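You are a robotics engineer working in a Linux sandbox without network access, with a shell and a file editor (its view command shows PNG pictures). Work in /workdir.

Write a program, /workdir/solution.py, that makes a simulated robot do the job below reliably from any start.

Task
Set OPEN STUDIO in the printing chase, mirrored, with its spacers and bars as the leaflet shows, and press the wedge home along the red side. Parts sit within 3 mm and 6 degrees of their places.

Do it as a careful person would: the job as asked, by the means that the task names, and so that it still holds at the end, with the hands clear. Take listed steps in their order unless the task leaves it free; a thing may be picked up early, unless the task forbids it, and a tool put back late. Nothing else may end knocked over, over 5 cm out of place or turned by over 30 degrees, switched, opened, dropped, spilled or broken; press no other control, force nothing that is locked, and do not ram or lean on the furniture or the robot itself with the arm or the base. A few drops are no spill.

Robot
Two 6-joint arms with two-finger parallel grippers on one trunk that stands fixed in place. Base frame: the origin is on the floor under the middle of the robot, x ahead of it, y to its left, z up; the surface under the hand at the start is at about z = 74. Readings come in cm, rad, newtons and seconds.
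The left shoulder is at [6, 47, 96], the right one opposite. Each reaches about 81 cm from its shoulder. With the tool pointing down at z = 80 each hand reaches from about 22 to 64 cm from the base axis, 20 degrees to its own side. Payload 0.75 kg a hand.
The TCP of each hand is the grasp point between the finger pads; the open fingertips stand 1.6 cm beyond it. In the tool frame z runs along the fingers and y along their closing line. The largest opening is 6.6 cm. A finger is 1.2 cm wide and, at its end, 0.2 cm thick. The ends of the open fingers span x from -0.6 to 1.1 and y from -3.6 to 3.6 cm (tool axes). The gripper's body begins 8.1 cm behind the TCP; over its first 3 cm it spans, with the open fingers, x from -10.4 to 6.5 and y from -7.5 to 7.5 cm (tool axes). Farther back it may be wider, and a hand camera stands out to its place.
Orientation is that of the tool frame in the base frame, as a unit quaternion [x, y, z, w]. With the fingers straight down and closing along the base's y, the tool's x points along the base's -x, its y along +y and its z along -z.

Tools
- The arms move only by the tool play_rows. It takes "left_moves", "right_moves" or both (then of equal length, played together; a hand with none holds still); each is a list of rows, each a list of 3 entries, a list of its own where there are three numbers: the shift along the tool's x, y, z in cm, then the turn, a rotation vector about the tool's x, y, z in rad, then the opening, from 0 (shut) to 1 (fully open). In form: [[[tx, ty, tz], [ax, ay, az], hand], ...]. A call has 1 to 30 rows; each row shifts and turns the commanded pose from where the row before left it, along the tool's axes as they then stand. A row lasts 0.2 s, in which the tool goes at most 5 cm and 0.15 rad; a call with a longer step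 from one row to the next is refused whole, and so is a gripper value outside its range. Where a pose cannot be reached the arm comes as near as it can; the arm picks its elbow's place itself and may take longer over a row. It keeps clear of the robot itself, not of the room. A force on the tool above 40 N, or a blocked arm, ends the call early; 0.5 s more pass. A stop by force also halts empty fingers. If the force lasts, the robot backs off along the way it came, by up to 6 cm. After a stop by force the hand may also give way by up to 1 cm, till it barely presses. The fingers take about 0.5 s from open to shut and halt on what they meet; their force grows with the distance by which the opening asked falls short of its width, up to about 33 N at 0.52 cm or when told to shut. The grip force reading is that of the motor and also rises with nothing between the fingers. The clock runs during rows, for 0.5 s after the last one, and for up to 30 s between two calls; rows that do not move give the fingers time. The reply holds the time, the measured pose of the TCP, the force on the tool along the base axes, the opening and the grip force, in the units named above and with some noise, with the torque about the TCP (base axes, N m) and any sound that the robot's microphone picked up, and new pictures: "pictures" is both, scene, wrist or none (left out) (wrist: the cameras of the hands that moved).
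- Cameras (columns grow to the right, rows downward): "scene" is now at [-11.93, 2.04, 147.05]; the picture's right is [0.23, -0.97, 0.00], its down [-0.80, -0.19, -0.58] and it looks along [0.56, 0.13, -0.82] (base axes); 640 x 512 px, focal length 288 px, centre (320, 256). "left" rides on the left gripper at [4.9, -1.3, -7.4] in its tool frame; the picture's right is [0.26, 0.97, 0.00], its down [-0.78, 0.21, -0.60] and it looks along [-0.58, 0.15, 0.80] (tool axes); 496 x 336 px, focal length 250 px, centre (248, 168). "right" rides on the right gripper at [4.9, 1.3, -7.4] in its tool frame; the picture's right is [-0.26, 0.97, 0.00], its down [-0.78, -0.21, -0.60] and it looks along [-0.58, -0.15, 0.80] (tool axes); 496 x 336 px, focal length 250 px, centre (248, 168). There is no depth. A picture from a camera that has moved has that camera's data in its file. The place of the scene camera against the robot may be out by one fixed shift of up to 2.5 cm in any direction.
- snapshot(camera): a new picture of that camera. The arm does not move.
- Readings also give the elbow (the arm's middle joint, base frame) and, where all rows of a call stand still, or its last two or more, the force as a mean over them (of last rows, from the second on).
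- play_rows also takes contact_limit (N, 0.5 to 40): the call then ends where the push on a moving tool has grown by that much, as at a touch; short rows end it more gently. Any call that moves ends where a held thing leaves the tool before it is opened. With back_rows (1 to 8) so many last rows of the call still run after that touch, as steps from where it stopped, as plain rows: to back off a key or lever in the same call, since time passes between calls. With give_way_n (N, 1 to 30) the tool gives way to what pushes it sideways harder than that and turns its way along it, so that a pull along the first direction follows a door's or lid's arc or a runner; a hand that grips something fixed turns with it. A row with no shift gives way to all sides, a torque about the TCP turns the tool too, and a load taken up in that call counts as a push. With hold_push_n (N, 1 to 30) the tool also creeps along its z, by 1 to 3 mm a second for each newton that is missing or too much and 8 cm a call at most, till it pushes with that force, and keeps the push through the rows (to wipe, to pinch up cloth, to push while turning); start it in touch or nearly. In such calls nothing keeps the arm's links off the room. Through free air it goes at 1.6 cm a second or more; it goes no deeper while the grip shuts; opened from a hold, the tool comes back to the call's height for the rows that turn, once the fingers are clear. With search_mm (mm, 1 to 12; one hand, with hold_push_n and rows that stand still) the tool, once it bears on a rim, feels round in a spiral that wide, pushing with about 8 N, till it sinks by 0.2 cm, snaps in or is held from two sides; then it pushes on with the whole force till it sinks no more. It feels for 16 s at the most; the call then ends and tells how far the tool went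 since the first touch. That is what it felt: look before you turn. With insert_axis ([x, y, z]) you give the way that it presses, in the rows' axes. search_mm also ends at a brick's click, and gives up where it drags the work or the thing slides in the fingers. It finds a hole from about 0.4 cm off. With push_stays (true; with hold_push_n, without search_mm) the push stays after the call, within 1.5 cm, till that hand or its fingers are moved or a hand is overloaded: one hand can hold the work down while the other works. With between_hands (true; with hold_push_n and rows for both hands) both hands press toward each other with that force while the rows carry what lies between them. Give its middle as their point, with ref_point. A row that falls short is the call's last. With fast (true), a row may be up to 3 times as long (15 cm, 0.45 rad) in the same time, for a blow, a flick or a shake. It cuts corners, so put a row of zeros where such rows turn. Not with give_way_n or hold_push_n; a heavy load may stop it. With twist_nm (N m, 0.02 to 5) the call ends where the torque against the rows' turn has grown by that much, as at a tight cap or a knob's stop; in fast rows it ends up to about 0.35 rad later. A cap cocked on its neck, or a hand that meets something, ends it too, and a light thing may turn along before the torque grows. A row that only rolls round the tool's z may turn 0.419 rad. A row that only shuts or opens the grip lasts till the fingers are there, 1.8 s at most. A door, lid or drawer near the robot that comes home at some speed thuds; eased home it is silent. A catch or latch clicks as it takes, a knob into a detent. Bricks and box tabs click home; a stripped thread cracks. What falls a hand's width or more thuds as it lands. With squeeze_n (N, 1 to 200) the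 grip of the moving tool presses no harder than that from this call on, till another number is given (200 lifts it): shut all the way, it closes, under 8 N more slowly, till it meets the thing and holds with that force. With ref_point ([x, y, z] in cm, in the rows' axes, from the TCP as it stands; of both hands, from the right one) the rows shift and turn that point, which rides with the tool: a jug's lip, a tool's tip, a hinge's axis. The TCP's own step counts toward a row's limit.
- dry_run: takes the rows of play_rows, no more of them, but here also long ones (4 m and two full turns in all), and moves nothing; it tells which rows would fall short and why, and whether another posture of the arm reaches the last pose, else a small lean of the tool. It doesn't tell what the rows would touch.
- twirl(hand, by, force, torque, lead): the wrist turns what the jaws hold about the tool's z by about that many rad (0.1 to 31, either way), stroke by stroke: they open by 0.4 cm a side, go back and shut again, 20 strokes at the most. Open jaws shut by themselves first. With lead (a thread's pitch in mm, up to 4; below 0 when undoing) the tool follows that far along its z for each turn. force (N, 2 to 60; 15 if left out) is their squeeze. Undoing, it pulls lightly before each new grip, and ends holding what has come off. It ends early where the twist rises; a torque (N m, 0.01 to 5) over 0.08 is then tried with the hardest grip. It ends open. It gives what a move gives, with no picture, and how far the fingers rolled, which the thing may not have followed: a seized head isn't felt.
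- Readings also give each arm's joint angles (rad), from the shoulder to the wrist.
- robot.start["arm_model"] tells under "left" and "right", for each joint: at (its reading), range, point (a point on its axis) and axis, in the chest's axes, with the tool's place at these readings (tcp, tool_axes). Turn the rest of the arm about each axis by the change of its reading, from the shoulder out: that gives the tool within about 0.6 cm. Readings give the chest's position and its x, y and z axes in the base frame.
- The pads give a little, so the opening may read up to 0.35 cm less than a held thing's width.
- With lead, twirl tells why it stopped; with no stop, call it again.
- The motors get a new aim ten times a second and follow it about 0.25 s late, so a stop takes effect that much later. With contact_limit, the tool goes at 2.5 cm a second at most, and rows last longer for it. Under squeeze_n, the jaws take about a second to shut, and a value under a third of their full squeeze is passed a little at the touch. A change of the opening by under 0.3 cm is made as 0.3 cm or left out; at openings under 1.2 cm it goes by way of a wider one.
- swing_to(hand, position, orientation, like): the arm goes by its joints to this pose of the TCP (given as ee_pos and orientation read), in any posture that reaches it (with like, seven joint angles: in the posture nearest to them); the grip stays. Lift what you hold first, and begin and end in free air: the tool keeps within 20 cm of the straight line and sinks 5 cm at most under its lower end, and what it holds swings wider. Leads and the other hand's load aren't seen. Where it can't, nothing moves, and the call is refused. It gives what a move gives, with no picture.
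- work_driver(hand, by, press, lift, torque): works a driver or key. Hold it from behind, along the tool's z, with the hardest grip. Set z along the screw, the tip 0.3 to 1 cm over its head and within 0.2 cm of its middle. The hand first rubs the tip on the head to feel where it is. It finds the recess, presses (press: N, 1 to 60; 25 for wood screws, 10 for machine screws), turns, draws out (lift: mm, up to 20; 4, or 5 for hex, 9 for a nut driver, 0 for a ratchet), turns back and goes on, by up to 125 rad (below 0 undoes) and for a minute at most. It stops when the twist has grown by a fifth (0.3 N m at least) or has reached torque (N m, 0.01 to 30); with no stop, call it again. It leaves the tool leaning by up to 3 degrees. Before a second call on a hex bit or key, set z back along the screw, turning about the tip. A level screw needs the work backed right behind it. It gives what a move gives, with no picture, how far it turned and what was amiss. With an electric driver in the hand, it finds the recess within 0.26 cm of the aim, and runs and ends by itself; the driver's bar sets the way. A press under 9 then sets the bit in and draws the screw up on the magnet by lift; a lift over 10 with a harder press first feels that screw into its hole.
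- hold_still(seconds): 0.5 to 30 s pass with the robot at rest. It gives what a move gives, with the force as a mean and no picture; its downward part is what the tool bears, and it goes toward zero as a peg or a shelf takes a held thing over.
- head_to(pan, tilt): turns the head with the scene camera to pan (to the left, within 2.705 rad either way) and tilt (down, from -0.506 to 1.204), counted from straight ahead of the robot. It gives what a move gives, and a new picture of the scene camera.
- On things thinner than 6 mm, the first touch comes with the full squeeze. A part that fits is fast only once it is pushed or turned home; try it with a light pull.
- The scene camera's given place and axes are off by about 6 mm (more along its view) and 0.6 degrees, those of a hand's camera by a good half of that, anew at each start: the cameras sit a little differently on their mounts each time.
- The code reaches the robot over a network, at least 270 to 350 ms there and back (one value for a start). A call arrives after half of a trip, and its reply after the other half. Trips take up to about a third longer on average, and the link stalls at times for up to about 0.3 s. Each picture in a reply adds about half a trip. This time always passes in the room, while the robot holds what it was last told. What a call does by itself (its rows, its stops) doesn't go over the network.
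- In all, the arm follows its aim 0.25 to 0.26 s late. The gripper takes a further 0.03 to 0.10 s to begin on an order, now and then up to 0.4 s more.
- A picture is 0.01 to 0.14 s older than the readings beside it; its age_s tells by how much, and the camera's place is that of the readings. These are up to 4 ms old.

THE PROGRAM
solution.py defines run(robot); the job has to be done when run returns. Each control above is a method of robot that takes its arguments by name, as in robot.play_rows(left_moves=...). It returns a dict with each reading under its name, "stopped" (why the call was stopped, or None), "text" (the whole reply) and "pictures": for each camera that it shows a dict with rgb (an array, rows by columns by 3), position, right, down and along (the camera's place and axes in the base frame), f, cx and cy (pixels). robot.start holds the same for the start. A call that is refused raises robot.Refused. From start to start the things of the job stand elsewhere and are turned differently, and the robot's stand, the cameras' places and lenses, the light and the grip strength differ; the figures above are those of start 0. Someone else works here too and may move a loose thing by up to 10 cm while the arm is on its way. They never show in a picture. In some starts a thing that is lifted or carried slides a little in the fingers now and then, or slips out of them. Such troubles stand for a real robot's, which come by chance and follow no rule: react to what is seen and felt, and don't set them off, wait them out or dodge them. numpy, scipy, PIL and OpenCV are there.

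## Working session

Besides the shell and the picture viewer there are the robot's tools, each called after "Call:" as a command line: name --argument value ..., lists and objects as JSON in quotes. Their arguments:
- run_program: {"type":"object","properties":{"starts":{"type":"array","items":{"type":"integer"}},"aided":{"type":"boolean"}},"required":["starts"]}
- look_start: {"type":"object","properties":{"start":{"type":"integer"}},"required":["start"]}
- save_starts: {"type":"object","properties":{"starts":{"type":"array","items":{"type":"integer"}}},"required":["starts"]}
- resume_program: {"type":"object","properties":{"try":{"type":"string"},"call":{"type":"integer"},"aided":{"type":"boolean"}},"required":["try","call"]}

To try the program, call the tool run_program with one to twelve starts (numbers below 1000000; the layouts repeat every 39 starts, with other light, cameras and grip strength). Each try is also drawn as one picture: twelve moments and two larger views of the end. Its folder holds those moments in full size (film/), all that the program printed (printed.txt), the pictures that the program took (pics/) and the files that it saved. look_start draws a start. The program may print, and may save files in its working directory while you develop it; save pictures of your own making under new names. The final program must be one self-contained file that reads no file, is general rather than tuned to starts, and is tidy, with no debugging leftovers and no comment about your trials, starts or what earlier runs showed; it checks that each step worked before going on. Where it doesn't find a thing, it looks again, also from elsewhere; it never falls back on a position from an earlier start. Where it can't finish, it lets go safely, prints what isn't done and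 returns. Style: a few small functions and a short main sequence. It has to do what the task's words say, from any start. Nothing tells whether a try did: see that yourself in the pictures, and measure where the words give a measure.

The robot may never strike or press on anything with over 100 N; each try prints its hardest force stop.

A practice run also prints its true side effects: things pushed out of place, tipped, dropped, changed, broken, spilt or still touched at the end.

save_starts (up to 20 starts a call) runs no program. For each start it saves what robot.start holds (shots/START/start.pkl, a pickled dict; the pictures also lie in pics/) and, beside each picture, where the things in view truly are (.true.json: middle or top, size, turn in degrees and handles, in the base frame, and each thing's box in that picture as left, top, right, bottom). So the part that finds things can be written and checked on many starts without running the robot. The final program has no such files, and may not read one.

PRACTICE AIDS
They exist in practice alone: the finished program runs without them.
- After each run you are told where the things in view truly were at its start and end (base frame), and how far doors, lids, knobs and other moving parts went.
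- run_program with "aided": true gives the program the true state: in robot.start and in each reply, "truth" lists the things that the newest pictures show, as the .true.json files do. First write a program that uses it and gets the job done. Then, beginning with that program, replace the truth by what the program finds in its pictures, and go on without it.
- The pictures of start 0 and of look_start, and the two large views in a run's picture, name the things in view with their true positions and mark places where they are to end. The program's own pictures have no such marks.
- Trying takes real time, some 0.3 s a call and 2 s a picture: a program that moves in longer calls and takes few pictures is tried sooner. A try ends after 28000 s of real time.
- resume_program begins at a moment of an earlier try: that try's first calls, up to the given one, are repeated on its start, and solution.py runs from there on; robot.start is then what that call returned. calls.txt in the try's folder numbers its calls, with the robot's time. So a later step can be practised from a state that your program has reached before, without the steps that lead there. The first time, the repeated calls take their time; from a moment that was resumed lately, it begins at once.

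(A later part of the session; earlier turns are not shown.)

```bash
cd /workdir && cat src/p3_vision.py src/p4_world.py
```

```text
# ---------------------------------------------------------------- fitting shapes to a picture

@dataclass
class Match:
    pose: np.ndarray
    score: float            # share of the visible edges that the picture bears out
    count: int              # edge points in view
    weight: np.ndarray      # information matrix of a twist of the pose
    pull: np.ndarray        # gradient that goes with it


class Picture:
    """A hand camera's picture, with the camera's pose and the pixels that the fingers leave clear."""

    def __init__(self, data, pose):
        self.pose, self.focal = pose, data["f"]
        self.centre = np.array([data["cx"], data["cy"]]) - 0.5
        self.image = cv2.GaussianBlur(np.float32(data["rgb"]), (0, 0), 0.6)
        self.log = np.log(self.image + 20)
        self.clear = np.zeros(self.image.shape[:2], np.float32)
        self.clear[3:-3, 3:-3] = 1
        self.colours, self.slopes = {"light": self.log[..., 0].copy()}, {}

    @property
    def eye(self):
        return self.pose[:3, 3]

    def project(self, points):
        local = (points - self.eye) @ self.pose[:3, :3]
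        return local[..., :2] / np.maximum(local[..., 2:], 0.2) * self.focal + self.centre

    def sample(self, layer, pixels):
        flat = np.float32(np.clip(pixels, -9, 9999))[(None,) * (3 - pixels.ndim)]
        values = cv2.remap(layer, flat, None, cv2.INTER_LINEAR) if flat.size else np.zeros(0)
        return values.reshape(pixels.shape[:-1] + layer.shape[2:])

    def mask_fingers(self, hand_pose, width):
        knuckle = [(x, y, z) for x, z in ((-2, -4), (2.0, -3.8), (2.4, -4.4), (2.7, -7)) for y in (0.6, 2.9)]
        for part in (finger_section(0) + finger_section(8), knuckle):
            for points in both_fingers(part, width):
                hull = cv2.convexHull(np.int32(np.round(self.project(apply(hand_pose, points)))))
                cv2.fillConvexPoly(self.clear, hull, 0)
        self.clear = cv2.erode(self.clear, np.ones((7, 7)))

    def sort_colours(self, table):
        """Rate each pixel for the colours of the things, against the log colour of the table."""
        red, green, blue = np.moveaxis(self.log - table, -1, 0)

        def ramp(value, low, high):
            return np.float32(np.clip((value - low) / (high - low), 0, 1))
        reddish, grey = ramp(red - green, 0.15, 0.4), ramp(blue - red, 0.1, 0.4) * ramp(red - green, 0.15, 0)
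        self.colours |= {"red": reddish, "grey": grey, "frame": grey + 2 * reddish,
                         "steel": 1.3 * ramp(blue, -0.45, 0.65) * ramp(blue - red, 0.05, 0.3),
                         "paper": ramp(blue - red, 0, 0.3),
                         "wood": ramp(red, -0.7, 0.3) * ramp(blue - red, 0.3, 0.1) * ramp(red - green, 0.35, 0.2),
                         "dark": ramp(red, -0.25, -0.55) * ramp(red - green, 0.45, 0.3)}

    def slope(self, colour, blur):
        """Gradient of a colour's layer, scaled so that a step of one gives one."""
        if (colour, blur) not in self.slopes:
            soft = cv2.GaussianBlur(self.colours[colour], (0, 0), blur)
            self.slopes[colour, blur] = np.dstack(np.gradient(soft)[::-1]) * 2.5 * np.hypot(blur, 1)
        return self.slopes[colour, blur]

    def sees(self, points, solids):
        """Which points lie in the clear part of the picture with none of the solids in front."""
        seen = self.sample(self.clear, self.project(points)) > 0.99
        seen[seen] = ~solids.hide(self.eye, points[seen])
        return seen


class Solids:
    """The boxes of some shapes at their poses, for tests of sight and of clearance."""

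    def __init__(self, placed):
        boxes = [(inv(pose), box) for shape, pose in placed for box in shape.boxes]
        self.frames = np.array([frame for frame, _ in boxes]).reshape(-1, 4, 4)
        self.low, self.high = np.array([box for _, box in boxes]).reshape(-1, 2, 1, 3).swapaxes(0, 1)

    def hide(self, eye, points):
        origin = apply(self.frames, eye[None])
        rays = apply(self.frames, points) - origin + 1e-9
        a, b = (self.low + 0.03 - origin) / rays, (self.high - 0.03 - origin) / rays
        enter, leave = np.minimum(a, b).max(2), np.maximum(a, b).min(2)
        return ((enter < leave) & (enter < 1) & (leave > 0)).any(0)

    def distance(self, points):
        """Distance of each point from the nearest box; below zero inside one."""
        local = apply(self.frames, points)
        beyond = np.maximum(self.low - local, local - self.high)
        return (norm(np.maximum(beyond, 0), axis=2) + np.minimum(beyond.max(2), 0)).min(0, initial=99)


def edge_points(picture, shape, pose, others, spacing=4):
    """Visible points on a shape's edges, in its own frame, with their edges' directions and tones."""
    sight = apply(inv(pose), picture.eye) - shape.start
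    left, right = (sight * shape.left).sum(1), (sight * shape.right).sum(1)
    tone = shape.tone * (right < 0)
    if shape.colour in LIT:
        tone = 1.0 * (shape.left @ pose[2, :3] > 0.75) - (shape.right @ pose[2, :3] > 0.75)
    used = (left > np.maximum(right, 0)) & ((shape.tone >= 0) | (right < 0))
    start, span, tone = shape.start[used], (shape.end - shape.start)[used], tone[used]
    length = norm(picture.project(apply(pose, start + span)) - picture.project(apply(pose, start)), axis=1)
    counts = np.where(length > 3, np.clip((length - 2) // spacing, 1, 24), 0).astype(int)
    edge = np.repeat(np.arange(len(counts)), counts)
    along = (np.arange(len(edge)) - (np.cumsum(counts) - counts)[edge] + 1) / (counts[edge] + 1)
    points = start[edge] + along[:, None] * span[edge]
    seen = picture.sees(apply(pose, points), Solids(others + [(shape, pose)]))
    return points[seen], span[edge][seen], tone[edge][seen]


def edge_pixels(picture, pose, points, spans):
    """Pixels of edge points, and unit normals there that point to the left of the edges."""
    pixels = picture.project(apply(pose, points))
    along = picture.project(apply(pose, points + 0.01 * spans)) - pixels
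    return pixels, along[:, ::-1] * (1, -1) / (norm(along, axis=1, keepdims=True) + 1e-9)


def edge_offsets(picture, pixels, normals, tones, reach):
    """Distance along each normal to the likeliest sharp edge in the picture, and that edge's strength."""
    steps = np.arange(-reach - 3.5, reach + 3.6, 0.5)
    line = pixels[:, None] + steps[:, None] * normals[:, None]
    aside = (normals[:, ::-1] * (1.2, -1.2))[:, None]
    profile = sum(picture.sample(picture.image, line + k * aside) for k in (-1, 0, 1)) / 3
    change = profile[:, 2:] - profile[:, :-2]
    slope = norm(change, axis=2) * (change.sum(2) * tones[:, None] >= 0)
    before, peak, after = slope[:, 4:-6], slope[:, 5:-5], slope[:, 6:-4]
    sharpness = peak - np.minimum(slope[:, :-10], slope[:, 10:])
    strength = np.minimum(sharpness / (norm(profile[:, 6:-6], axis=2) + 40) / 0.06, 1)
    strength *= (peak > before) & (peak >= after) & (strength > 0.25)
    offset = (steps[6:-6] + 0.25 * (before - after) / np.minimum(before - 2 * peak + after, -1e-6)) * (strength > 0)
    best = np.arange(len(pixels)), (strength * np.exp(-1.4 * (offset / reach) ** 2)).argmax(1)
    return offset[best], strength[best]


def edge_jacobian(picture, pose, points, normals):
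    """Shift of each edge point along its normal, in pixels, for a twist of the pose."""
    arms = points @ pose[:3, :3].T
    local = (arms + pose[:3, 3] - picture.eye) @ picture.pose[:3, :3]
    slope = np.c_[normals, -(normals * local[:, :2]).sum(1) / local[:, 2]] * picture.focal / local[:, 2:]
    slope = slope @ picture.pose[:3, :3].T
    return np.c_[slope, np.cross(arms, slope)]


def point_shares(spans):
    """Weights for edge points by which the short edges of a long thing have a say, too."""
    shares = 1 / np.sqrt((spans[:, None] == spans).all(2).sum(1))
    return shares / shares.sum()


def outline_rating(picture, shape, poses, points, spans, tones, blur):
    """How well the steps in a shape's colour follow its outline, for each of several poses."""
    normals = np.float32(edge_pixels(picture, poses[0], points, spans)[1] * tones[:, None])
    pixels = np.clip(picture.project(apply(poses, points)) + 0.5, 0, np.array(picture.clear.shape[::-1]) - 1)
    column, row = np.moveaxis(pixels.astype(int), -1, 0)
    steps = (picture.slope(shape.colour, blur)[row, column] * normals).sum(2)
    return np.where(picture.clear[row, column], np.tanh(steps / 0.45), 0.15) @ point_shares(spans)


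def outline_points(picture, shape, pose, others):
    points, spans, tones = edge_points(picture, shape, pose, others, 5)
    chosen = np.nonzero(tones)[0]
    chosen = chosen[::1 + len(chosen) // 100]
    return points[chosen], spans[chosen], tones[chosen]


def coarse_search(picture, shape, guess, spread, others):
    """The pose, drawn with the given covariance, whose outline lies best on the picture's colours."""
    root, draws = np.linalg.cholesky(spread), np.zeros((1, 6))
    for scale, count in ((1.2, 900), (0.5, 40), (0.25, 30), (0.12, 30), (0.06, 20)):
        best = nudged(guess, root @ draws[0])
        points, spans, tones = outline_points(picture, shape, best, others)
        if len(points) < 6:
            break
        slopes = edge_jacobian(picture, best, points, edge_pixels(picture, best, points, spans)[1]) @ root
        blur = np.clip(2 ** np.round(np.log2(0.4 * scale * norm(slopes, axis=1).mean())), 1, 8)
        draws = np.r_[draws, np.repeat(draws, count, 0) + RANDOM.normal(0, scale, (count * len(draws), 6))]
        rating = outline_rating(picture, shape, nudged(guess, draws @ root.T), points, spans, tones, blur)
        draws = draws[np.argsort(0.004 * (draws ** 2).sum(1) - rating)[:10]]
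    return nudged(guess, root @ draws[0])


def fit(picture, shape, guess, spread, others=(), search=True, start=None):
    """Fit a shape's edges to the picture, from a guess of its pose with the given covariance.

    A seventh unknown takes up how far blur makes the bright side of each edge swell.
    """
    others, prior = list(others), np.diag([0, 0, 0, 0, 0, 0, 0.3 ** -2])
    prior[:6, :6] = inv(spread)
    pose = coarse_search(picture, shape, guess, spread, others) if search else guess if start is None else start
    for reach in (3, 3, 2, 2):
        points, spans, tones = edge_points(picture, shape, pose, others)
        if len(points) < 8:
            return Match(guess, 0.0, len(points), np.zeros((6, 6)), np.zeros(6))
        pixels, normals = edge_pixels(picture, pose, points, spans)
        offsets, strengths = edge_offsets(picture, pixels, normals, tones * (shape.colour == "light"), reach)
        slopes = np.c_[edge_jacobian(picture, pose, points, normals), tones]
        away, rest = np.r_[twist_between(guess, pose), 0], offsets
        for _ in range(4):
            trust = strengths / (1 + (rest / (0.3 * reach)) ** 2) * 4 / (1 + len(points) / 60)
            weight = slopes.T @ (slopes * trust[:, None])
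            step = np.linalg.solve(weight + prior, slopes.T @ (trust * offsets) - prior @ away)
            rest = offsets - slopes @ step
        pose = nudged(pose, step[:6])
    score = point_shares(spans) @ (np.minimum(2 * strengths, 1) * np.exp(-(rest / 1.1) ** 4))
    weight = weight[:6, :6] - np.outer(weight[6, :6], weight[6, :6]) / (weight[6, 6] + prior[6, 6])
    return Match(pose, score, len(points), weight, slopes[:, :6].T @ (trust * rest))


def glyph_likeness(picture, shape, pose, others=()):
    """Correlation of a letter's face with the picture; None if too little of the face shows."""
    rows, columns = shape.glyph.shape
    cells = grid(np.arange(rows) - (rows - 1) / 2, np.arange(columns) - (columns - 1) / 2)[:, ::-1] * PIXEL
    points, sight = apply(pose, np.c_[cells, np.full(len(cells), FACE)]), picture.eye - pose[:3, 3]
    seen = picture.sees(points, Solids(others))
    if seen.mean() < 0.55 or sight @ pose[:3, 2] < 0.4 * norm(sight):
        return None
    shades = picture.sample(picture.image, picture.project(points[seen]))[:, 0]
    return np.corrcoef(shades + RANDOM.normal(0, 2, len(shades)), shape.glyph.ravel()[seen])[0, 1]


def colour_likeness(picture, shape, pose, others=()):
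    """How much of its colour a thing's visible surface has; fairly much if too little of it shows."""
    steps = (-0.7, -0.35, 0, 0.35, 0.7)
    faces = np.vstack([np.roll(grid(steps, steps, (-1, 1)), k, 1) for k in range(3)])
    colour = {"light": "dark", "frame": "red"}.get(shape.colour, shape.colour)
    if shape.colour in LIT:
        faces = faces[np.trunc(faces) @ pose[2, :3] > 0.5]
    if shape.colour == "frame":
        faces = grid(steps, (-0.92,), (1,))
    points = apply(pose, faces[(faces[:, 2] < 1) | (shape.glyph is None)] * shape.half)
    points = points[picture.sees(points, Solids(list(others) + [(shape, pose)]))]
    if len(points) < 3 or colour == "paper":
        return 0.7
    return min(picture.sample(picture.colours[colour], picture.project(points)).mean() / 0.45, 1)


def belief(picture, shape, match, others):
    """How well a match is borne out by the edges, the glyph and the colour together, from 0 to 1."""
    outline = outline_points(picture, shape, match.pose, list(others))
    if match.count < 12 or len(outline[0]) < 4:
        return 0.0
    likeness = None if shape.glyph is None else glyph_likeness(picture, shape, match.pose, others)
    if likeness is not None:
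        return min(match.score + 0.15, 2 * likeness - 0.85)
    contrast = min(outline_rating(picture, shape, match.pose[None], *outline, 1)[0] / 0.75, 1)
    return (match.score + contrast) / 2 * (colour_likeness(picture, shape, match.pose, others) + 1) / 2


# ---------------------------------------------------------------- spotting things anywhere in a picture

def top_views(picture, layer, centre, reach, cell, angles):
    """A level square round the centre as seen from above, turned by each angle, with its frame."""
    size = int(2 * reach / cell)
    camera = np.array([[picture.focal, 0, picture.centre[0]], [0, picture.focal, picture.centre[1]], Z])
    for angle in angles:
        frame = shift(centre) @ turn(Z, angle) @ shift(-reach, -reach, 0)
        warp = camera @ (inv(picture.pose) @ frame)[:3, [0, 1, 3]] * (cell, cell, 1)
        yield frame, cv2.warpPerspective(layer, warp, (size, size), flags=cv2.INTER_LINEAR | cv2.WARP_INVERSE_MAP)


def peaks(rating, least, count=12):
    rows, columns = np.nonzero((rating > least) & (rating == cv2.dilate(rating, np.ones((5, 5)))))
    best = np.argsort(-rating[rows, columns])[:count]
    return zip(rating[rows, columns][best], np.c_[columns, rows][best])


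def best_apart(spots, apart, count):
    """The best of the spots (rating, kind, pose), no two of them close together."""
    kept = []
    for spot in sorted(spots, key=lambda spot: -spot[0]):
        if len(kept) < count and all(norm(spot[2][:2, 3] - other[2][:2, 3]) > apart for other in kept):
            kept.append(spot)
    return kept


def spot_letters(picture, centre, reach):
< truncated lines 280-376 >
...          # pictures since then that should have shown it
        self.sightings = 0
        self.rating = 0                     # the best belief that a picture gave it
        self.detail = 0                     # pixels a cm in the best picture that told what it is
        self.held = self.placed = self.inspected = self.gauged = False

    @property
    def shape(self):
        return SHAPES[self.kind]

    @property
    def sure(self):
        return self.held or self.kind == "leaflet" or (self.rating > SURE and not self.misses)

    @property
    def upright(self):
        return self.pose[2, 2] > 0.75

    @property
    def position(self):
        return self.pose[:3, 3]


class World:
    """A Kalman filter over the errors of both arms (28 numbers each) and the poses of all things."""

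    def __init__(self, robot):
        self.errors, self.things, self.count = np.zeros(56), [], 0
        self.covariance = np.diag(np.r_[ARM_ERRORS, ARM_ERRORS, np.zeros(6 * SLOTS)] ** 2)
        self.home = None                    # where the chase stood
        self.hands = [Hand(robot, self, name) for name in SIDES]

    @property
    def chase(self):
        return self.all("chase")[0]

    def lacks(self, kind):
        return len([thing for thing in self.all(kind) if thing.sure]) < STOCK[kind]

    def shown(self, kind):
        """Whether the last picture showed a thing of this kind."""
        return any(thing.seen == self.count for thing in self.all(kind))

    def all(self, kind):
        """The things of a kind, the surest first."""
        things = [thing for thing in self.things if thing.kind == kind]
        return sorted(things, key=lambda thing: (thing.misses, not thing.sure, -thing.rating))

    def placed(self, *without):
        return [(thing.shape, thing.pose) for thing in self.things if thing not in without]

    def add(self, kind, pose, deviations):
        slot = min(set(range(len(self.things) + 1)) - {thing.slot for thing in self.things})
        self.things.append(Thing(kind, pose, slot))
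        self.reset(self.things[-1], pose, deviations)
        return self.things[-1]

    def reset(self, thing, pose, deviations):
        thing.pose = max(pose @ thing.shape.alike, key=lambda pose: round(pose[2, 2], 3))
        thing.flat, thing.misses, thing.sightings = thing.kind in FLAT_KINDS, 0, 0
        self.covariance[thing.cells] = self.covariance[:, thing.cells] = 0
        self.loosen(thing, deviations)

    def loosen(self, thing, deviations):
        self.covariance[thing.cells, thing.cells] += np.diag(np.square(deviations))

    def slide_chase(self, pose, deviation):
        """The chase has been pushed to about this pose, with all that is in it."""
        chase, slopes = self.chase, np.zeros((len(self.covariance), 6))
        motion = pose @ inv(chase.pose)
        for thing in self.things:
            if thing is chase or thing.placed:
                thing.pose = motion @ thing.pose
                slopes[thing.cells] = lever(thing.position - pose[:3, 3]) * SLID * (1, 1, 0, 0, 0, 0.5) * deviation / 0.3
                self.loosen(thing, SLID * 0.3 * thing.placed)
        self.covariance += slopes @ slopes.T

    def correct(self, slopes, residual, noise):
        gain = self.covariance @ slopes.T @ inv(slopes @ self.covariance @ slopes.T + noise)
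        keep, step = np.eye(len(gain)) - gain @ slopes, gain @ residual
        self.covariance = keep @ self.covariance @ keep.T + gain @ noise @ gain.T
        self.errors += step[:56]
        for thing in self.things:
            thing.pose = nudged(thing.pose, step[thing.cells])

    def drift(self, hand, travel):
        """Let the part of an arm's error that no model explains change with the joints' travel."""
        cells, kept = slice(hand.cells.stop - 6, hand.cells.stop), np.exp(-travel - 0.01)
        self.errors[cells] *= kept
        self.covariance[cells] *= kept
        self.covariance[:, cells] *= kept
        self.covariance[cells, cells] += np.diag(ARM_ERRORS[-6:] ** 2) * (1 - kept ** 2)

    def view_slopes(self, hand, thing):
        """How a thing's pose, as the hand's camera sees it, depends on the state; and its covariance."""
        slopes = np.zeros((6, len(self.covariance)))
        slopes[:, thing.cells] = np.eye(6)
        slopes[:, hand.cells] = -lever(thing.position - hand.pose[:3, 3]) @ hand.error_slopes()
        return slopes, slopes @ self.covariance @ slopes.T + 1e-9 * np.eye(6)

    def absorb(self, hand, picture, thing, match, rating):
        """Take a match into the filter.  A thing that is not where it was has been moved."""
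        slopes, spread = self.view_slopes(hand, thing)
        noise = inv(match.weight + np.diag([0.1, 0.1, 0.1, 1, 1, 1]))
        pose = min(match.pose @ thing.shape.alike, key=lambda pose: norm(twist_between(thing.pose, pose)[3:]))
        residual = twist_between(thing.pose, pose) + noise @ match.pull
        noise = noise * np.interp(match.score, (0.5, 0.8), (9, 1)) + np.diag(np.repeat([0.02, 0.003], 3) ** 2)
        if thing.kind in FLAT_KINDS[1:]:        # their outlines are too often hidden to be trusted far
            noise = noise + np.diag([0.4, 0.4, 3, 0.3, 0.3, 0.03]) ** 2
        surprise = residual @ inv(spread + noise) @ residual
        if surprise > 25:
            slide = np.abs(residual) * (SLID > 0.01)
            thing.flat &= thing.kind in FLAT_KINDS or residual @ inv(spread + noise + np.diag(slide ** 2)) @ residual < 25
            self.loosen(thing, slide if thing.flat else np.abs(residual) + TUMBLED)
        note("absorb", thing, match, rating, surprise)
        self.correct(slopes, residual, noise)
        thing.seen, thing.misses, thing.sightings = self.count, 0, thing.sightings + 1
        thing.rating = max(thing.rating, rating)
        self.flatten(thing)
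        picture.pose = hand.pose @ hand.mount

    def ground(self, position):
        """Height of what a part at this position would lie on."""
        for thing in self.things:
            inside = np.abs(apply(inv(thing.pose), position)[:2])
            if thing.kind == "chase" and (inside < INNER).all():
                return thing.position[2] + FLOOR
            if thing.kind in BOARDS and (inside < thing.shape.half[:2]).all():
                return TABLE + MAT_HEIGHT
        return TABLE

    def flatten(self, thing):
        """Once a thing is clearly lying flat, hold its height and tilt to that."""
        level = levelled(thing.pose)
        level[2, 3] = self.ground(thing.position) + thing.shape.height(level)
        residual, slopes = twist_between(thing.pose, level)[2:5], np.eye(len(self.covariance))[thing.cells][2:5]
        spread = slopes @ self.covariance @ slopes.T + np.diag([0.06, 0.006, 0.006]) ** 2
        sure = thing.sightings > 1 and (spread.diagonal() < (0.04, 0.002, 0.002)).all()
        if sure and not thing.flat and residual @ inv(spread) @ residual < 9:
            self.correct(slopes, residual, np.diag([0.03, 0.002, 0.002]) ** 2)
            thing.flat = True

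    def expected(self, hand, picture, thing):
        """Match of a known thing where it should be, with its belief and the share of it in view."""
        others, distance = self.placed(thing), norm(thing.position - picture.eye)
        in_view = picture.sees(apply(thing.pose, thing.shape.corners * 0.9), Solids(others)).mean()
        spread = self.view_slopes(hand, thing)[1]
        blur = np.sqrt(spread.diagonal() @ np.repeat([1, thing.shape.radius ** 2], 3)) * picture.focal / distance
        if blur > 30 + thing.shape.radius or (thing.shape.radius < 4 and (in_view < 0.3 or distance > 40)):
            return None, 0, 0
        match = fit(picture, thing.shape, thing.pose, spread, others, search=blur > 3)
        if match.count < (45 if thing.kind == "chase" else 14):
            return None, 0, 0
        return match, belief(picture, thing.shape, match, others), in_view

    def track(self, hand, picture, thing):
        """Look for a known thing where it should be, then a little farther round."""
        match, rating, in_view = self.expected(hand, picture, thing)
        if match is None:
            return
        if rating < 0.75 and in_view > 0.45 and thing.kind not in FLAT_KINDS[1:]:
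            spread = self.view_slopes(hand, thing)[1] + np.diag((SLID * 1.5 if thing.flat else TUMBLED) ** 2)
            second = fit(picture, thing.shape, thing.pose, spread, self.placed(thing))
            if (better := belief(picture, thing.shape, second, self.placed(thing))) > max(rating + 0.12, 0.7):
                match, rating = second, better
        if thing.kind not in FLAT_KINDS and not thing.placed and rating > 0.3:
            match, rating = self.reread(picture, thing, match, rating)
        if (rating > 0.62 and match.score > 0.5) or (thing.rating > SURE and match.score > 0.7 and match.count > 30):
            self.absorb(hand, picture, thing, match, rating)
        elif in_view > 0.8 and norm(thing.position - picture.eye) < 32 and thing.kind not in FLAT_KINDS[1:]:
            thing.misses += 1
        note("track", thing, match, rating, in_view)

    def reread(self, picture, thing, match, rating):
        """Let the most detailed picture so far decide what a thing is and which way round it lies."""
        others = self.placed(thing)
        detail = detail_of(picture, thing.shape, match.pose, others)
        if detail > thing.detail:
            better, kind, other = recognise(picture, thing.kind, match.pose, others, search=False)
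            if better > 0.74:
                thing.detail = detail
                turned = min(norm(twist_between(match.pose, pose)[3:]) for pose in other.pose @ thing.shape.alike) > 1
                if kind != thing.kind or turned:
                    note("reread", thing, kind, other, rating, better, detail)
                    thing.kind = kind
                    self.reset(thing, other.pose, TUMBLED * 3)
                    return other, better
        return match, rating

    def observe(self, hand, picture):
        """Track all known things in a picture, the best landmarks first, and forget the false ones."""
        def worth(thing):
            match, rating, _ = self.expected(hand, picture, thing)
            return 0 if match is None or thing.kind in FLAT_KINDS[1:] else min(rating, match.score) * match.count ** 0.15
        due = [thing for thing in self.things if not thing.held and thing.seen < self.count]
        for thing in sorted(due, key=worth, reverse=True):
            self.track(hand, picture, thing)
        self.things = [thing for thing in self.things if thing.misses < 1 + 2 * (thing.rating > SURE)]

    def discover(self, hand, picture, spots):
        """Check spots against the picture, and take in the things that they turn out to be."""
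        camera = picture.pose
        found = [recognise(picture, kind, pose, self.trusted(kind)) for _, kind, pose in spots
                 if not self.taken(picture, kind, pose)]
        for rating, kind, match in sorted(found, key=lambda result: -result[0]):
            match.pose = picture.pose @ inv(camera) @ match.pose
            plain = in_plain_view(picture, SHAPES[kind], match) and not self.taken(picture, kind, match.pose)
            note("found" if plain else "unfit", kind, match, rating)
            if plain and rating > (0.62 if kind in BOARDS else SURE if kind == "chase" else 0.74):
                self.adopt(hand, picture, kind, match, rating)

    def trusted(self, kind):
        """Shapes and poses of the things that a new find of this kind must not clash with."""
        return [(thing.shape, thing.pose) for thing in self.things
                if thing.sure and not kind == thing.kind in FLAT_KINDS]

    def taken(self, picture, kind, pose):
        """Whether a thing of this kind at this pose would stick in others, or is explained by them."""
        core, eye = apply(pose, grid(*[(-0.6, 0, 0.6)] * 3) * SHAPES[kind].half), picture.eye
        if kind in FLAT_KINDS:
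            flat = [(thing.shape, thing.pose) for thing in self.things if kind != thing.kind in FLAT_KINDS]
            return (Solids(flat).distance(core) < 0.9).mean() > 0.1
        shown = Solids(self.trusted(kind))
        behind = eye + (core - eye) * (TABLE + 0.9 - eye[2]) / (core[:, 2:] - eye[2])
        return shown.hide(eye, behind).mean() > 0.65 or (shown.distance(core + 0.3 * Z) < 0).mean() > 0.15

    def adopt(self, hand, picture, kind, match, rating):
        """A find takes the place of a doubtful thing there, or of a lost one of its kind, or is a new one."""
        pose, deviations, shape = match.pose, TUMBLED * 3, SHAPES[kind]
        if kind in FLAT_KINDS:
            pose, deviations = shift(*pose[:2, 3], TABLE + shape.half[2]) @ turn(Z, heading(pose)), SLID * 15
        if kind == "chase" and self.shown(kind):
            return
        rivals = [thing for thing in self.things if kind == thing.kind in BOARDS
                  or not (thing.sure or thing.kind in FLAT_KINDS or kind in FLAT_KINDS)
                  and Solids([(shape, pose)]).distance(apply(thing.pose, thing.shape.corners * 0.4)).min() < 0.3]
        if any(thing.rating > rating and not thing.misses for thing in rivals):
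            return
        self.things = [thing for thing in self.things if thing not in rivals]
        lost = [thing for thing in self.all(kind) if thing.misses or kind in FLAT_KINDS]
        if not lost and len(self.things) == SLOTS:
            return
        thing = lost[-1] if lost else self.add(kind, pose, deviations)
        if kind not in FLAT_KINDS or norm(twist_between(thing.pose, pose) * (1, 1, 1, 9, 9, 9)) > 6:
            thing.placed = thing.gauged = False
            thing.detail = detail_of(picture, shape, match.pose, self.placed(thing))
            self.reset(thing, pose, deviations)
        self.absorb(hand, picture, thing, match, rating)


def detail_of(picture, shape, pose, others):
    """Pixels a cm on a thing's top, less for a top that is seen aslant or in part."""
    sight = picture.eye - pose[:3, 3]
    top = apply(pose, grid(*[(-0.9, 0, 0.9)] * 3) * shape.half)
    shown = picture.sees(top[np.argsort(-top[:, 2])[:9]], Solids(others)).mean()
    return picture.focal * sight[2] / (sight @ sight) * shown ** 2


def levelled(pose):
    """The pose turned by the least angle that stands one of its axes upright."""
    axis = pose[:3, np.abs(pose[2, :3]).argmax()]
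    spin = np.cross(axis * np.sign(axis[2]), Z)
    return nudged(pose, np.r_[0, 0, 0, spin * np.arcsin(min(norm(spin), 1)) / (norm(spin) + 1e-12)])


def in_plain_view(picture, shape, match):
    """Whether a find lies on the table and enough of it shows to tell what it is."""
    foot = match.pose[2, 3] - shape.height(match.pose) - TABLE
    shown = picture.sees(apply(match.pose, grid(*[(-0.9, 0, 0.9)] * 3) * shape.half), Solids([])).mean()
    return shown > (0.5 if shape.colour == "grey" else 0.7) and (shape.radius > 8 or -1 < foot < 1.9)
```

```bash
cd /workdir && cat src/p5_hand.py src/p6_survey.py
```

```text
# ---------------------------------------------------------------- a hand: soft joints, a camera and a gripper

LAG_MIDDLE = rad([0, -0.45, 0.4, 0, -0.15, 0])          # command less reading of each joint at rest
LAG_PLAY = rad([0.25, 0.72, 0.35, 0.1, 0.12, 0.3])      # and how much more it is in the way that it moved
ROBOT_BODY = Shape((1, 1, 1), "dark", boxes=[((-30, -70, 0), (18.5, 70, 84.7)), ((-9, 35, 0), (13.5, 59, 103)),
                                             ((-9, -59, 0), (13.5, -35, 103))])


class Hand:
    def __init__(self, robot, world, name):
        self.robot, self.world, self.name, self.side = robot, world, name, SIDES[name]
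        self.cells = slice(0, 28) if name == "left" else slice(28, 56)
        self.read(robot.start)
        self.command, self.last_view, self.opening = self.q, self.q, OPENING
        self.lag = np.array([LAG_MIDDLE - LAG_PLAY, LAG_MIDDLE + LAG_PLAY])
        self.mounts, self.wood = [], None
        self.mount = (shift(4.85, 1.285 * self.side, -7.385) @ turn(Z, rad(-165.18 * self.side))
                      @ turn(Y, rad(36.63)) @ turn(Z, -np.pi / 2))
        self.nominal_mount = self.mount
        self.held = self.grasp = None       # the thing in the fingers and its pose in the hand's frame
        self.held_width, self.out = 0, True     # out: not parked

    def read(self, reply):
        self.q, self.width = np.delete(reply[self.name + "_joint angles"], 2), reply[self.name + "_width"]
        self.reply = reply

    # The true pose differs from the read one by joint offsets, sag, and twists at the base and the tool.

    def error_frames(self):
        errors = self.world.errors[self.cells]
        base = nudged(shift(shoulder(self.side)), errors[10:16]) @ shift(-shoulder(self.side))
        return base, nudged(np.eye(4), errors[16:22] + errors[22:])

    def loads(self, q):
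        frames = joint_frames(self.side, q)
        moments = [np.cross(frames[j][..., :3, :3] @ joint_axes(self.side)[j],
                            frames[-1][..., :3, 3] - frames[j][..., :3, 3])[..., 2] for j in range(1, 5)]
        return np.stack(moments, -1) / 50

    def joint_errors(self, q):
        errors = self.world.errors[self.cells]
        return errors[:6] + (self.loads(q) * errors[6:10]) @ np.eye(6)[1:5]

    def pose_at(self, q):
        base, tool = self.error_frames()
        return base @ forward(self.side, q + self.joint_errors(q)) @ tool

    def joints_for(self, pose):
        base, tool = self.error_frames()
        q = inverse(self.side, inv(base) @ pose @ inv(tool))
        return q - self.joint_errors(q - self.joint_errors(q))

    def error_slopes(self):
        pose, joints = self.pose, jacobian(self.side, self.q + self.joint_errors(self.q))
        axes = np.kron(np.eye(2), pose[:3, :3])
        return np.c_[joints, joints[:, 1:5] * self.loads(self.q), lever(pose[:3, 3] - shoulder(self.side)), axes, axes]

    @property
    def pose(self):
        return self.pose_at(self.q)

    @property
    def other(self):
        return self.world.hands[self.name == "left"]

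    def reaches(self, poses):
        return within_range(self.joints_for(poses))

    # Moving

    def play(self, commands, **options):
        """Send joint commands as rows of tool steps; False if the robot ended the call early."""
        poses = forward(self.side, np.vstack([self.command, commands]))
        steps = [twist_between(np.eye(4), inv(a) @ b) for a, b in zip(poses, poses[1:])]
        rows = [[step[:3].tolist(), step[3:].tolist(), self.opening / OPENING] for step in steps]
        for first in range(0, len(rows), 30):
            self.read(self.robot.play_rows(**{self.name + "_moves": rows[first:first + 30]}, **options))
            cut_short = self.reply["stopped"] or any("out of reach" in key for key in self.reply)
            self.command = self.q + self.lag.mean(0) if cut_short else commands[-1]
            if self.held:
                self.held.pose = self.pose @ self.grasp
            if cut_short:
                note("cut short", self.reply["text"][:300])
                return False
        return True

    def drive(self, path, learn=True, **options):
        """Take the joints through a path, commanding ahead by their lag and learning from the miss."""
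        ways = np.sign(np.round(np.diff(np.vstack([self.q, path]), axis=0), 6))
        leads = self.lag.mean(0) + ways * (self.lag[1] - self.lag[0]) / 2
        commands = np.vstack([self.q + leads[0], path + leads])
        gap = int(np.abs(commands[0] - self.command).sum() / 0.07) + 1
        if not self.play(np.vstack([np.linspace(self.command, commands[0], gap + 1)[1:], commands[1:]]), **options):
            raise Trouble(f"the {self.name} arm was stopped: {self.reply['stopped'] or 'out of reach'}")
        if learn:
            miss = np.clip(path[-1] - self.q, -0.012, 0.012) * np.abs(ways[-1])
            middle = self.lag.mean(0) + 0.45 * miss
            play = 0.9 * ((self.lag[1] - self.lag[0]) / 2 + 0.1 * ways[-1] * miss) + 0.1 * LAG_PLAY
            self.lag = np.array([middle - play, middle + play])

    def line(self, target, stride=0.7, **options):
        """Move the hand straight to a nearby pose."""
        start = self.pose
        twist = twist_between(start, target)
        count = int(max(norm(twist[:3]) / stride, norm(twist[3:]) / 0.05)) + 1
        path = self.joints_for(nudged(start, np.linspace(0, 1, count + 1)[1:, None] * twist))
        if not within_range(path, 0.04).all():
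            raise Trouble(f"the {self.name} arm cannot reach along its way")
        self.drive(path, **options)

    def settle(self, target, tolerance=0.1, tries=4):
        """Trim the pose with as few joints as will do, since each one that moves adds its own scatter."""
        scale = np.array([1, 1, 1, 5, 5, 5])
        for _ in range(tries):
            error = twist_between(self.pose, target) * scale
            if norm(error[:3]) < tolerance and norm(error[3:]) < 2 * tolerance:
                break
            slopes = self.error_slopes()[:, :6] * scale[:, None] * grid(*[(0, 1)] * 6)[1:, None]
            steps = np.linalg.pinv(slopes) @ error
            costs = norm((slopes @ steps[..., None])[..., 0] - error, axis=1) ** 2 + (slopes ** 2).sum((1, 2)) * 4e-6
            self.drive(self.q + steps[costs.argmin()][None])
        return norm(twist_between(self.pose, target)[:3])

    def shove(self, target):
        """Go on to a pose against a load, commanding beyond it by what the joints give."""
        self.line(target, learn=False)
        for _ in range(2):
            short = np.clip(self.joints_for(target) - self.q, -0.05, 0.05)
            if norm(self.pose[:3, 3] - target[:3, 3]) > 0.5:
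                self.play(np.linspace(self.command, self.command + short, 5)[1:])

    def set_opening(self, opening, **options):
        before, self.opening = self.opening, float(np.clip(opening, 0, OPENING))
        if self.opening != before:
            self.play(np.array([self.command] * 2), **options)

    def rise(self, height, way=Z):
        """Back off by up to this much, as far as the arm reaches."""
        for target in shift(np.outer(np.linspace(height, 0.5, 4), way)) @ self.pose:
            if within_range(self.joints_for(target), 0.03):
                return self.line(target, stride=1.2)

    # Holding

    def take(self, thing, width, squeeze=200):
        """Shut the fingers on a thing, which lines itself up between them."""
        opening, tips = self.opening, shift(TIP_MIDDLE, 0, TIP)
        self.set_opening(0, squeeze_n=squeeze)
        note("take", thing, width, self.width, inv(self.pose) @ thing.pose)
        if not -0.55 < self.width - width < 0.3:
            self.set_opening(opening)
            thing.misses += 1
            raise Trouble(f"the fingers missed the {thing.kind}")
        grasp = inv(self.pose) @ thing.pose
        across = grasp[:3, np.abs(grasp[1, :3]).argmax()]
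        self.grasp = tips @ turn(np.cross(across * np.sign(across[1]), Y)) @ inv(tips) @ grasp
        self.grasp[1, 3] = 0
        self.held, self.held_width, thing.held, thing.placed = thing, self.width, True, False

    def release(self, more):
        """Open the fingers by so much more than the held thing's width."""
        thing, self.held = self.held, None
        self.set_opening(self.held_width + 0.2 + more)
        thing.held = self.other.held is thing
        if not thing.held:
            pose = levelled(thing.pose)
            pose[2, 3] = self.world.ground(thing.position) + thing.shape.height(pose)
            self.world.reset(thing, pose, TUMBLED * 0.6)

    def inspect_load(self, picture):
        """Measure how the held thing sits in the fingers; False if it does not show there."""
        thing, pose = self.held, self.pose @ self.grasp
        about_tips = np.kron(np.eye(2), self.pose[:3, :3]) @ lever(self.grasp[:3, 3] - (TIP_MIDDLE, 0, TIP))
        for scale in (1, 3):
            root = about_tips * (0.15 * scale, 0.04, 0.15 * scale, 0.05, 0.05 * scale, 0.03)
            guesses = nudged(pose, grid(np.linspace(-1.5, 1.5, 2 * scale + 3), (0,), (0,), (0,), (-1.5, 0, 1.5), (0,))
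                             @ root.T)
            matches = [fit(picture, thing.shape, guess, root @ root.T, search=False) for guess in guesses]
            match = max(matches + [fit(picture, thing.shape, pose, root @ root.T)], key=lambda match: match.score)
            match = fit(picture, thing.shape, pose, root @ root.T, search=False, start=match.pose)
            note("load", thing, match, twist_between(self.grasp, inv(self.pose) @ match.pose))
            if match.score > (0.8 if scale == 1 else 0.68):
                self.grasp, thing.pose = inv(self.pose) @ match.pose, match.pose
                return True
        return False

    # Keeping clear

    def balls(self, width, load=None):
        """The hand's balls, with points on the edges of a load (shape, pose in the hand)."""
        if load is None:
            return hand_balls(width)
        shape, grasp = load
        points = grid(*[np.linspace(-half, half, int(half * 1.6) + 2) for half in shape.half])
        return np.vstack([hand_balls(width), np.c_[apply(grasp, points), np.zeros(len(points))]])

    def clearance(self, poses, balls, without=()):
        """Least gap to the things, the table and the robot at each of the poses; the body counts as wider."""
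        points = apply(poses, balls[:, :3])
        low, high = points.min((0, 1)) - 6, points.max((0, 1)) + 6
        near = [(shape, pose) for shape, pose in self.world.placed(self.held, *without)
                if ((pose[:3, 3] + shape.radius > low) & (pose[:3, 3] - shape.radius < high)).all()]
        gaps = Solids(near + [(ROBOT_BODY, UPRIGHT)]).distance(points.reshape(-1, 3)).reshape(points.shape[:2])
        return (np.minimum(gaps, points[..., 2] - TABLE) - balls[:, 3] - 0.3 * (balls[:, 3] > 0)).min(1)

    def joint_path(self, stations, stride):
        path = []
        for a, b in zip(stations, stations[1:]):
            travel = norm(np.diff(forward(self.side, np.linspace(a, b, 5))[:, :3, 3], axis=0), axis=1).max() * 4
            path += list(np.linspace(a, b, int(max(travel / stride, np.abs(b - a).sum() / 0.13)) + 2)[1:])

    def travel(self, target, **options):
        """Go to a pose by a way that is clear, staying as low as the things on the table allow."""
        balls = self.balls(round(max(self.width, self.opening), 1), self.held and (self.held.shape, self.grasp))
        ends, goal = np.array([self.pose, target]), self.joints_for(target)
        margins = np.minimum(self.clearance(ends, balls) - 0.15, 1.0)
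        detours = grid((0, -4, -9, -15), (0, -6, 6), (0, 1.5, 3.5, 7, 12))
        for detour in sorted(detours, key=lambda detour: norm(detour * (1.5, 1.6, 1))):
            stations = [self.q, *self.joints_for(shift(detour) @ ends)[:2 * detour.any()], goal]
            if not within_range(np.array(stations[1:]), 0.04).all():
                continue
            path = self.joint_path(stations, 2.2 if self.held else 3.2)
            poses = self.pose_at(path)
            needed = np.minimum(margins + 0.25 * norm(poses[:, None, :3, 3] - ends[:, :3, 3], axis=2), 1).min(1)
            if (self.clearance(poses, balls) > needed).all():
                return self.drive(path, **options)
        raise NoWay(f"the {self.name} arm finds no clear way")

    def park(self):
        if self.out:
            self.travel(shift(29, -41 * self.side, 98) @ DOWN)
            self.out = False

    def make_way(self):
        """Get the other hand out of this one's way."""
        self.other.park()
        self.out = True

    # Seeing

    def calibrate(self, data):
        """Find where the camera sits from the open fingertips in its picture, and the table's colour."""
        picture, about_eye = Picture(data, self.nominal_mount), lever(-self.nominal_mount[:3, 3])
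        spread = about_eye @ np.diag([0.3, 0.3, 0.45, 0.003, 0.003, 0.003]) ** 2 @ about_eye.T
        match = fit(picture, FINGERTIPS, UPRIGHT, spread)
        if match.score > 0.8:
            self.mounts.append(twist_between(self.nominal_mount, inv(match.pose) @ self.nominal_mount))
            self.mount = nudged(self.nominal_mount, np.median(self.mounts, 0))
        if self.wood is None:
            red, green, blue = np.moveaxis(picture.log, -1, 0)
            warm = (red - blue > 0.3) & (red - green < 0.45) & (red > np.median(red))
            self.wood = np.median(picture.log[warm], 0) if warm.mean() > 0.05 else None

    def see(self):
        """Take a picture and bring the known things up to date with it."""
        self.read(self.robot.play_rows(**{self.name + "_moves": [[[0, 0, 0], [0, 0, 0], self.opening / OPENING]]},
                                       pictures="wrist"))
        data = self.reply["pictures"][self.name]
        return self.study(data)

    def study(self, data):
        if self.width > OPENING - 0.1 and len(self.mounts) < 3:
            self.calibrate(data)
        self.world.drift(self, norm(self.q - self.last_view))
        self.last_view, picture = self.q, Picture(data, self.pose @ self.mount)
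        picture.mask_fingers(self.pose, self.width)
        picture.sort_colours(np.log([200, 160, 110]) if self.wood is None else self.wood)
        self.world.count += 1
        if self.held and self.inspect_load(picture):
            self.held.seen = self.world.count
        self.world.observe(self, picture)
        return picture

    def aim(self, point, distance, bearing):
        """A clear pose from which the camera sees a point, as nearly from the given direction as it can."""
        outward = np.cross(point - shoulder(self.side), Z)
        outward /= norm(outward)
        yaw, lean, roll = rad(grid(range(0, 360, 20), (-15, 0, 15, 30, 45), (-20, 0, 20))).T
        poses = turn(outward, lean) @ turn(np.cross(outward, Z), roll) @ turn(Z, yaw) @ DOWN
        sights = (poses @ self.mount)[:, :3, :3] @ (0, -0.22, 0.975)
        poses[:, :3, 3] = point - distance * sights - apply(poses, self.mount[:3, 3])
        joints, balls, solids = self.joints_for(poses), hand_balls(OPENING), Solids(
            [(thing.shape, thing.pose) for thing in self.world.all("leaflet")])
        costs = norm(sights + bearing / norm(bearing), axis=1) + 0.08 * norm(joints - self.q, axis=1)
        for k in np.argsort(costs):
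            if (within_range(joints[k]) and self.clearance(poses[k][None], balls)[0] > 2
                    and not solids.hide(point - distance * sights[k], point[None])[0]):
                return poses[k]
        return None


# ---------------------------------------------------------------- finding the things

LETTERS = tuple("OPENSTUDI")
PARTS = ("spacer", "bar", "wedge")
TOPPLED = [turn(axis, angle) for axis in (Y, X) for angle in (np.pi / 2, -np.pi / 2)] + [turn(Y, np.pi)]


def look(world, point, distance, bearing=(-0.3, 0, 1), hands=None):
    """Have the nearest hand that can do so take a picture of a point; gives the hand and the picture."""
    point = np.array(point, float)
    for hand in hands or sorted(world.hands, key=lambda hand: norm(point - shoulder(hand.side)) - 12 * hand.out):
        pose = hand.aim(point, distance, np.array(bearing, float))
        if pose is not None:
            hand.make_way()
            hand.opening = 0 if hand.held else OPENING
            try:
                hand.travel(pose)
            except NoWay:
                continue
            return hand, hand.see()
    return None, None


def scan(hand, picture, centre, kinds, toppled=False):
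    """Take in all things of the given kinds that show round a point of a picture."""
    world = hand.world
    if any(kind in LETTER_WIDTH for kind in kinds):
        world.discover(hand, picture, spot_letters(picture, centre, 16))
    for kind in kinds:
        rests = TOPPLED * toppled if kind in LETTER_WIDTH else [UPRIGHT]
        rests = rests + {"wedge": TOPPLED[2:3], "spacer": TOPPLED[2:3] * toppled}.get(kind, [])
        for rest in rests * (world.lacks(kind) or kind in FLAT_KINDS):
            world.discover(hand, picture, spot_boxes(picture, kind, rest, centre, 26 if kind in FLAT_KINDS else 18))


def find_chase(world, hand, around):
    """Find the chase from high up, so that this hand learns where it is in relation to it."""
    for offset in sorted(grid((0, -9, 7), (0, -12, 12), (0,)), key=norm):
        _, picture = look(world, around + offset, 36, (-0.45, -0.1 * hand.side, 1), [hand])
        if picture and not world.shown("chase"):
            scan(hand, picture, around + offset, ["chase"])
            world.observe(hand, picture)
        if picture and world.shown("chase"):
            return world.chase
    raise Trouble(f"the {hand.name} hand does not find the chase")


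def search(world, kinds, around):
    """Look over the table, from a place outward and from several sides, till none of the kinds is lacking."""
    sweeps = (((0, 0), (-0.3, 0, 1)), ((6, 6), (-0.1, 0.5, 1)), ((0, 6), (-0.1, -0.5, 1)), ((6, 0), (0.2, 0, 1)))
    stations = [(norm(point - around) + 14 * k, point, bearing, k > 0) for k, (offset, bearing) in enumerate(sweeps)
                for point in world.home[:3, 3] + grid(range(-17, 15, 10), range(-36, 48, 12), (0,)) + (*offset, 0)]
    stations = [(0, around, (-0.3, 0, 1), False)] + sorted(stations, key=lambda station: station[0])
    for _, point, bearing, toppled in stations[:60]:
        hand, picture = look(world, point, 24, bearing)
        if picture:
            scan(hand, picture, point, kinds, toppled)
        for thing in world.things[:]:
            if thing.kind in kinds and world.lacks(thing.kind) and not (thing.sure or thing.misses or thing.inspected):
                thing.inspected = True
                look(world, thing.position, 12 + 1.5 * thing.shape.radius, bearing)
        if not any(world.lacks(kind) for kind in kinds):
            return
    raise Trouble("not found: " + ", ".join(kind for kind in kinds if world.lacks(kind)))


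def survey(world):
    """Find the chase with both hands, then the boards beside it and everything that goes into it."""
    for hand, board, kinds in zip(world.hands, BOARDS, (LETTERS, PARTS)):
        chase = find_chase(world, hand, np.array([49, 4 - 4 * hand.side, TABLE]))
        if not world.all("leaflet"):
            behind = shift(chase.position + (15, 0, 14)) @ turn(Z, -np.pi / 2)
            world.add("leaflet", behind, [2.5, 2.5, 0.01, 0.001, 0.001, 0.04])
        middle = chase.position - 21 * hand.side * Y
        for point, distance in ((middle - 2 * X, 34), (chase.position, 24), (middle - 2 * X, 27)):
            _, picture = look(world, point, distance, (-0.45, -0.2 * hand.side, 1), [hand])
            if picture and not any(thing.sure for thing in world.all(board)):
                scan(hand, picture, middle, [board])
        world.home = chase.pose
        search(world, kinds, middle)
```

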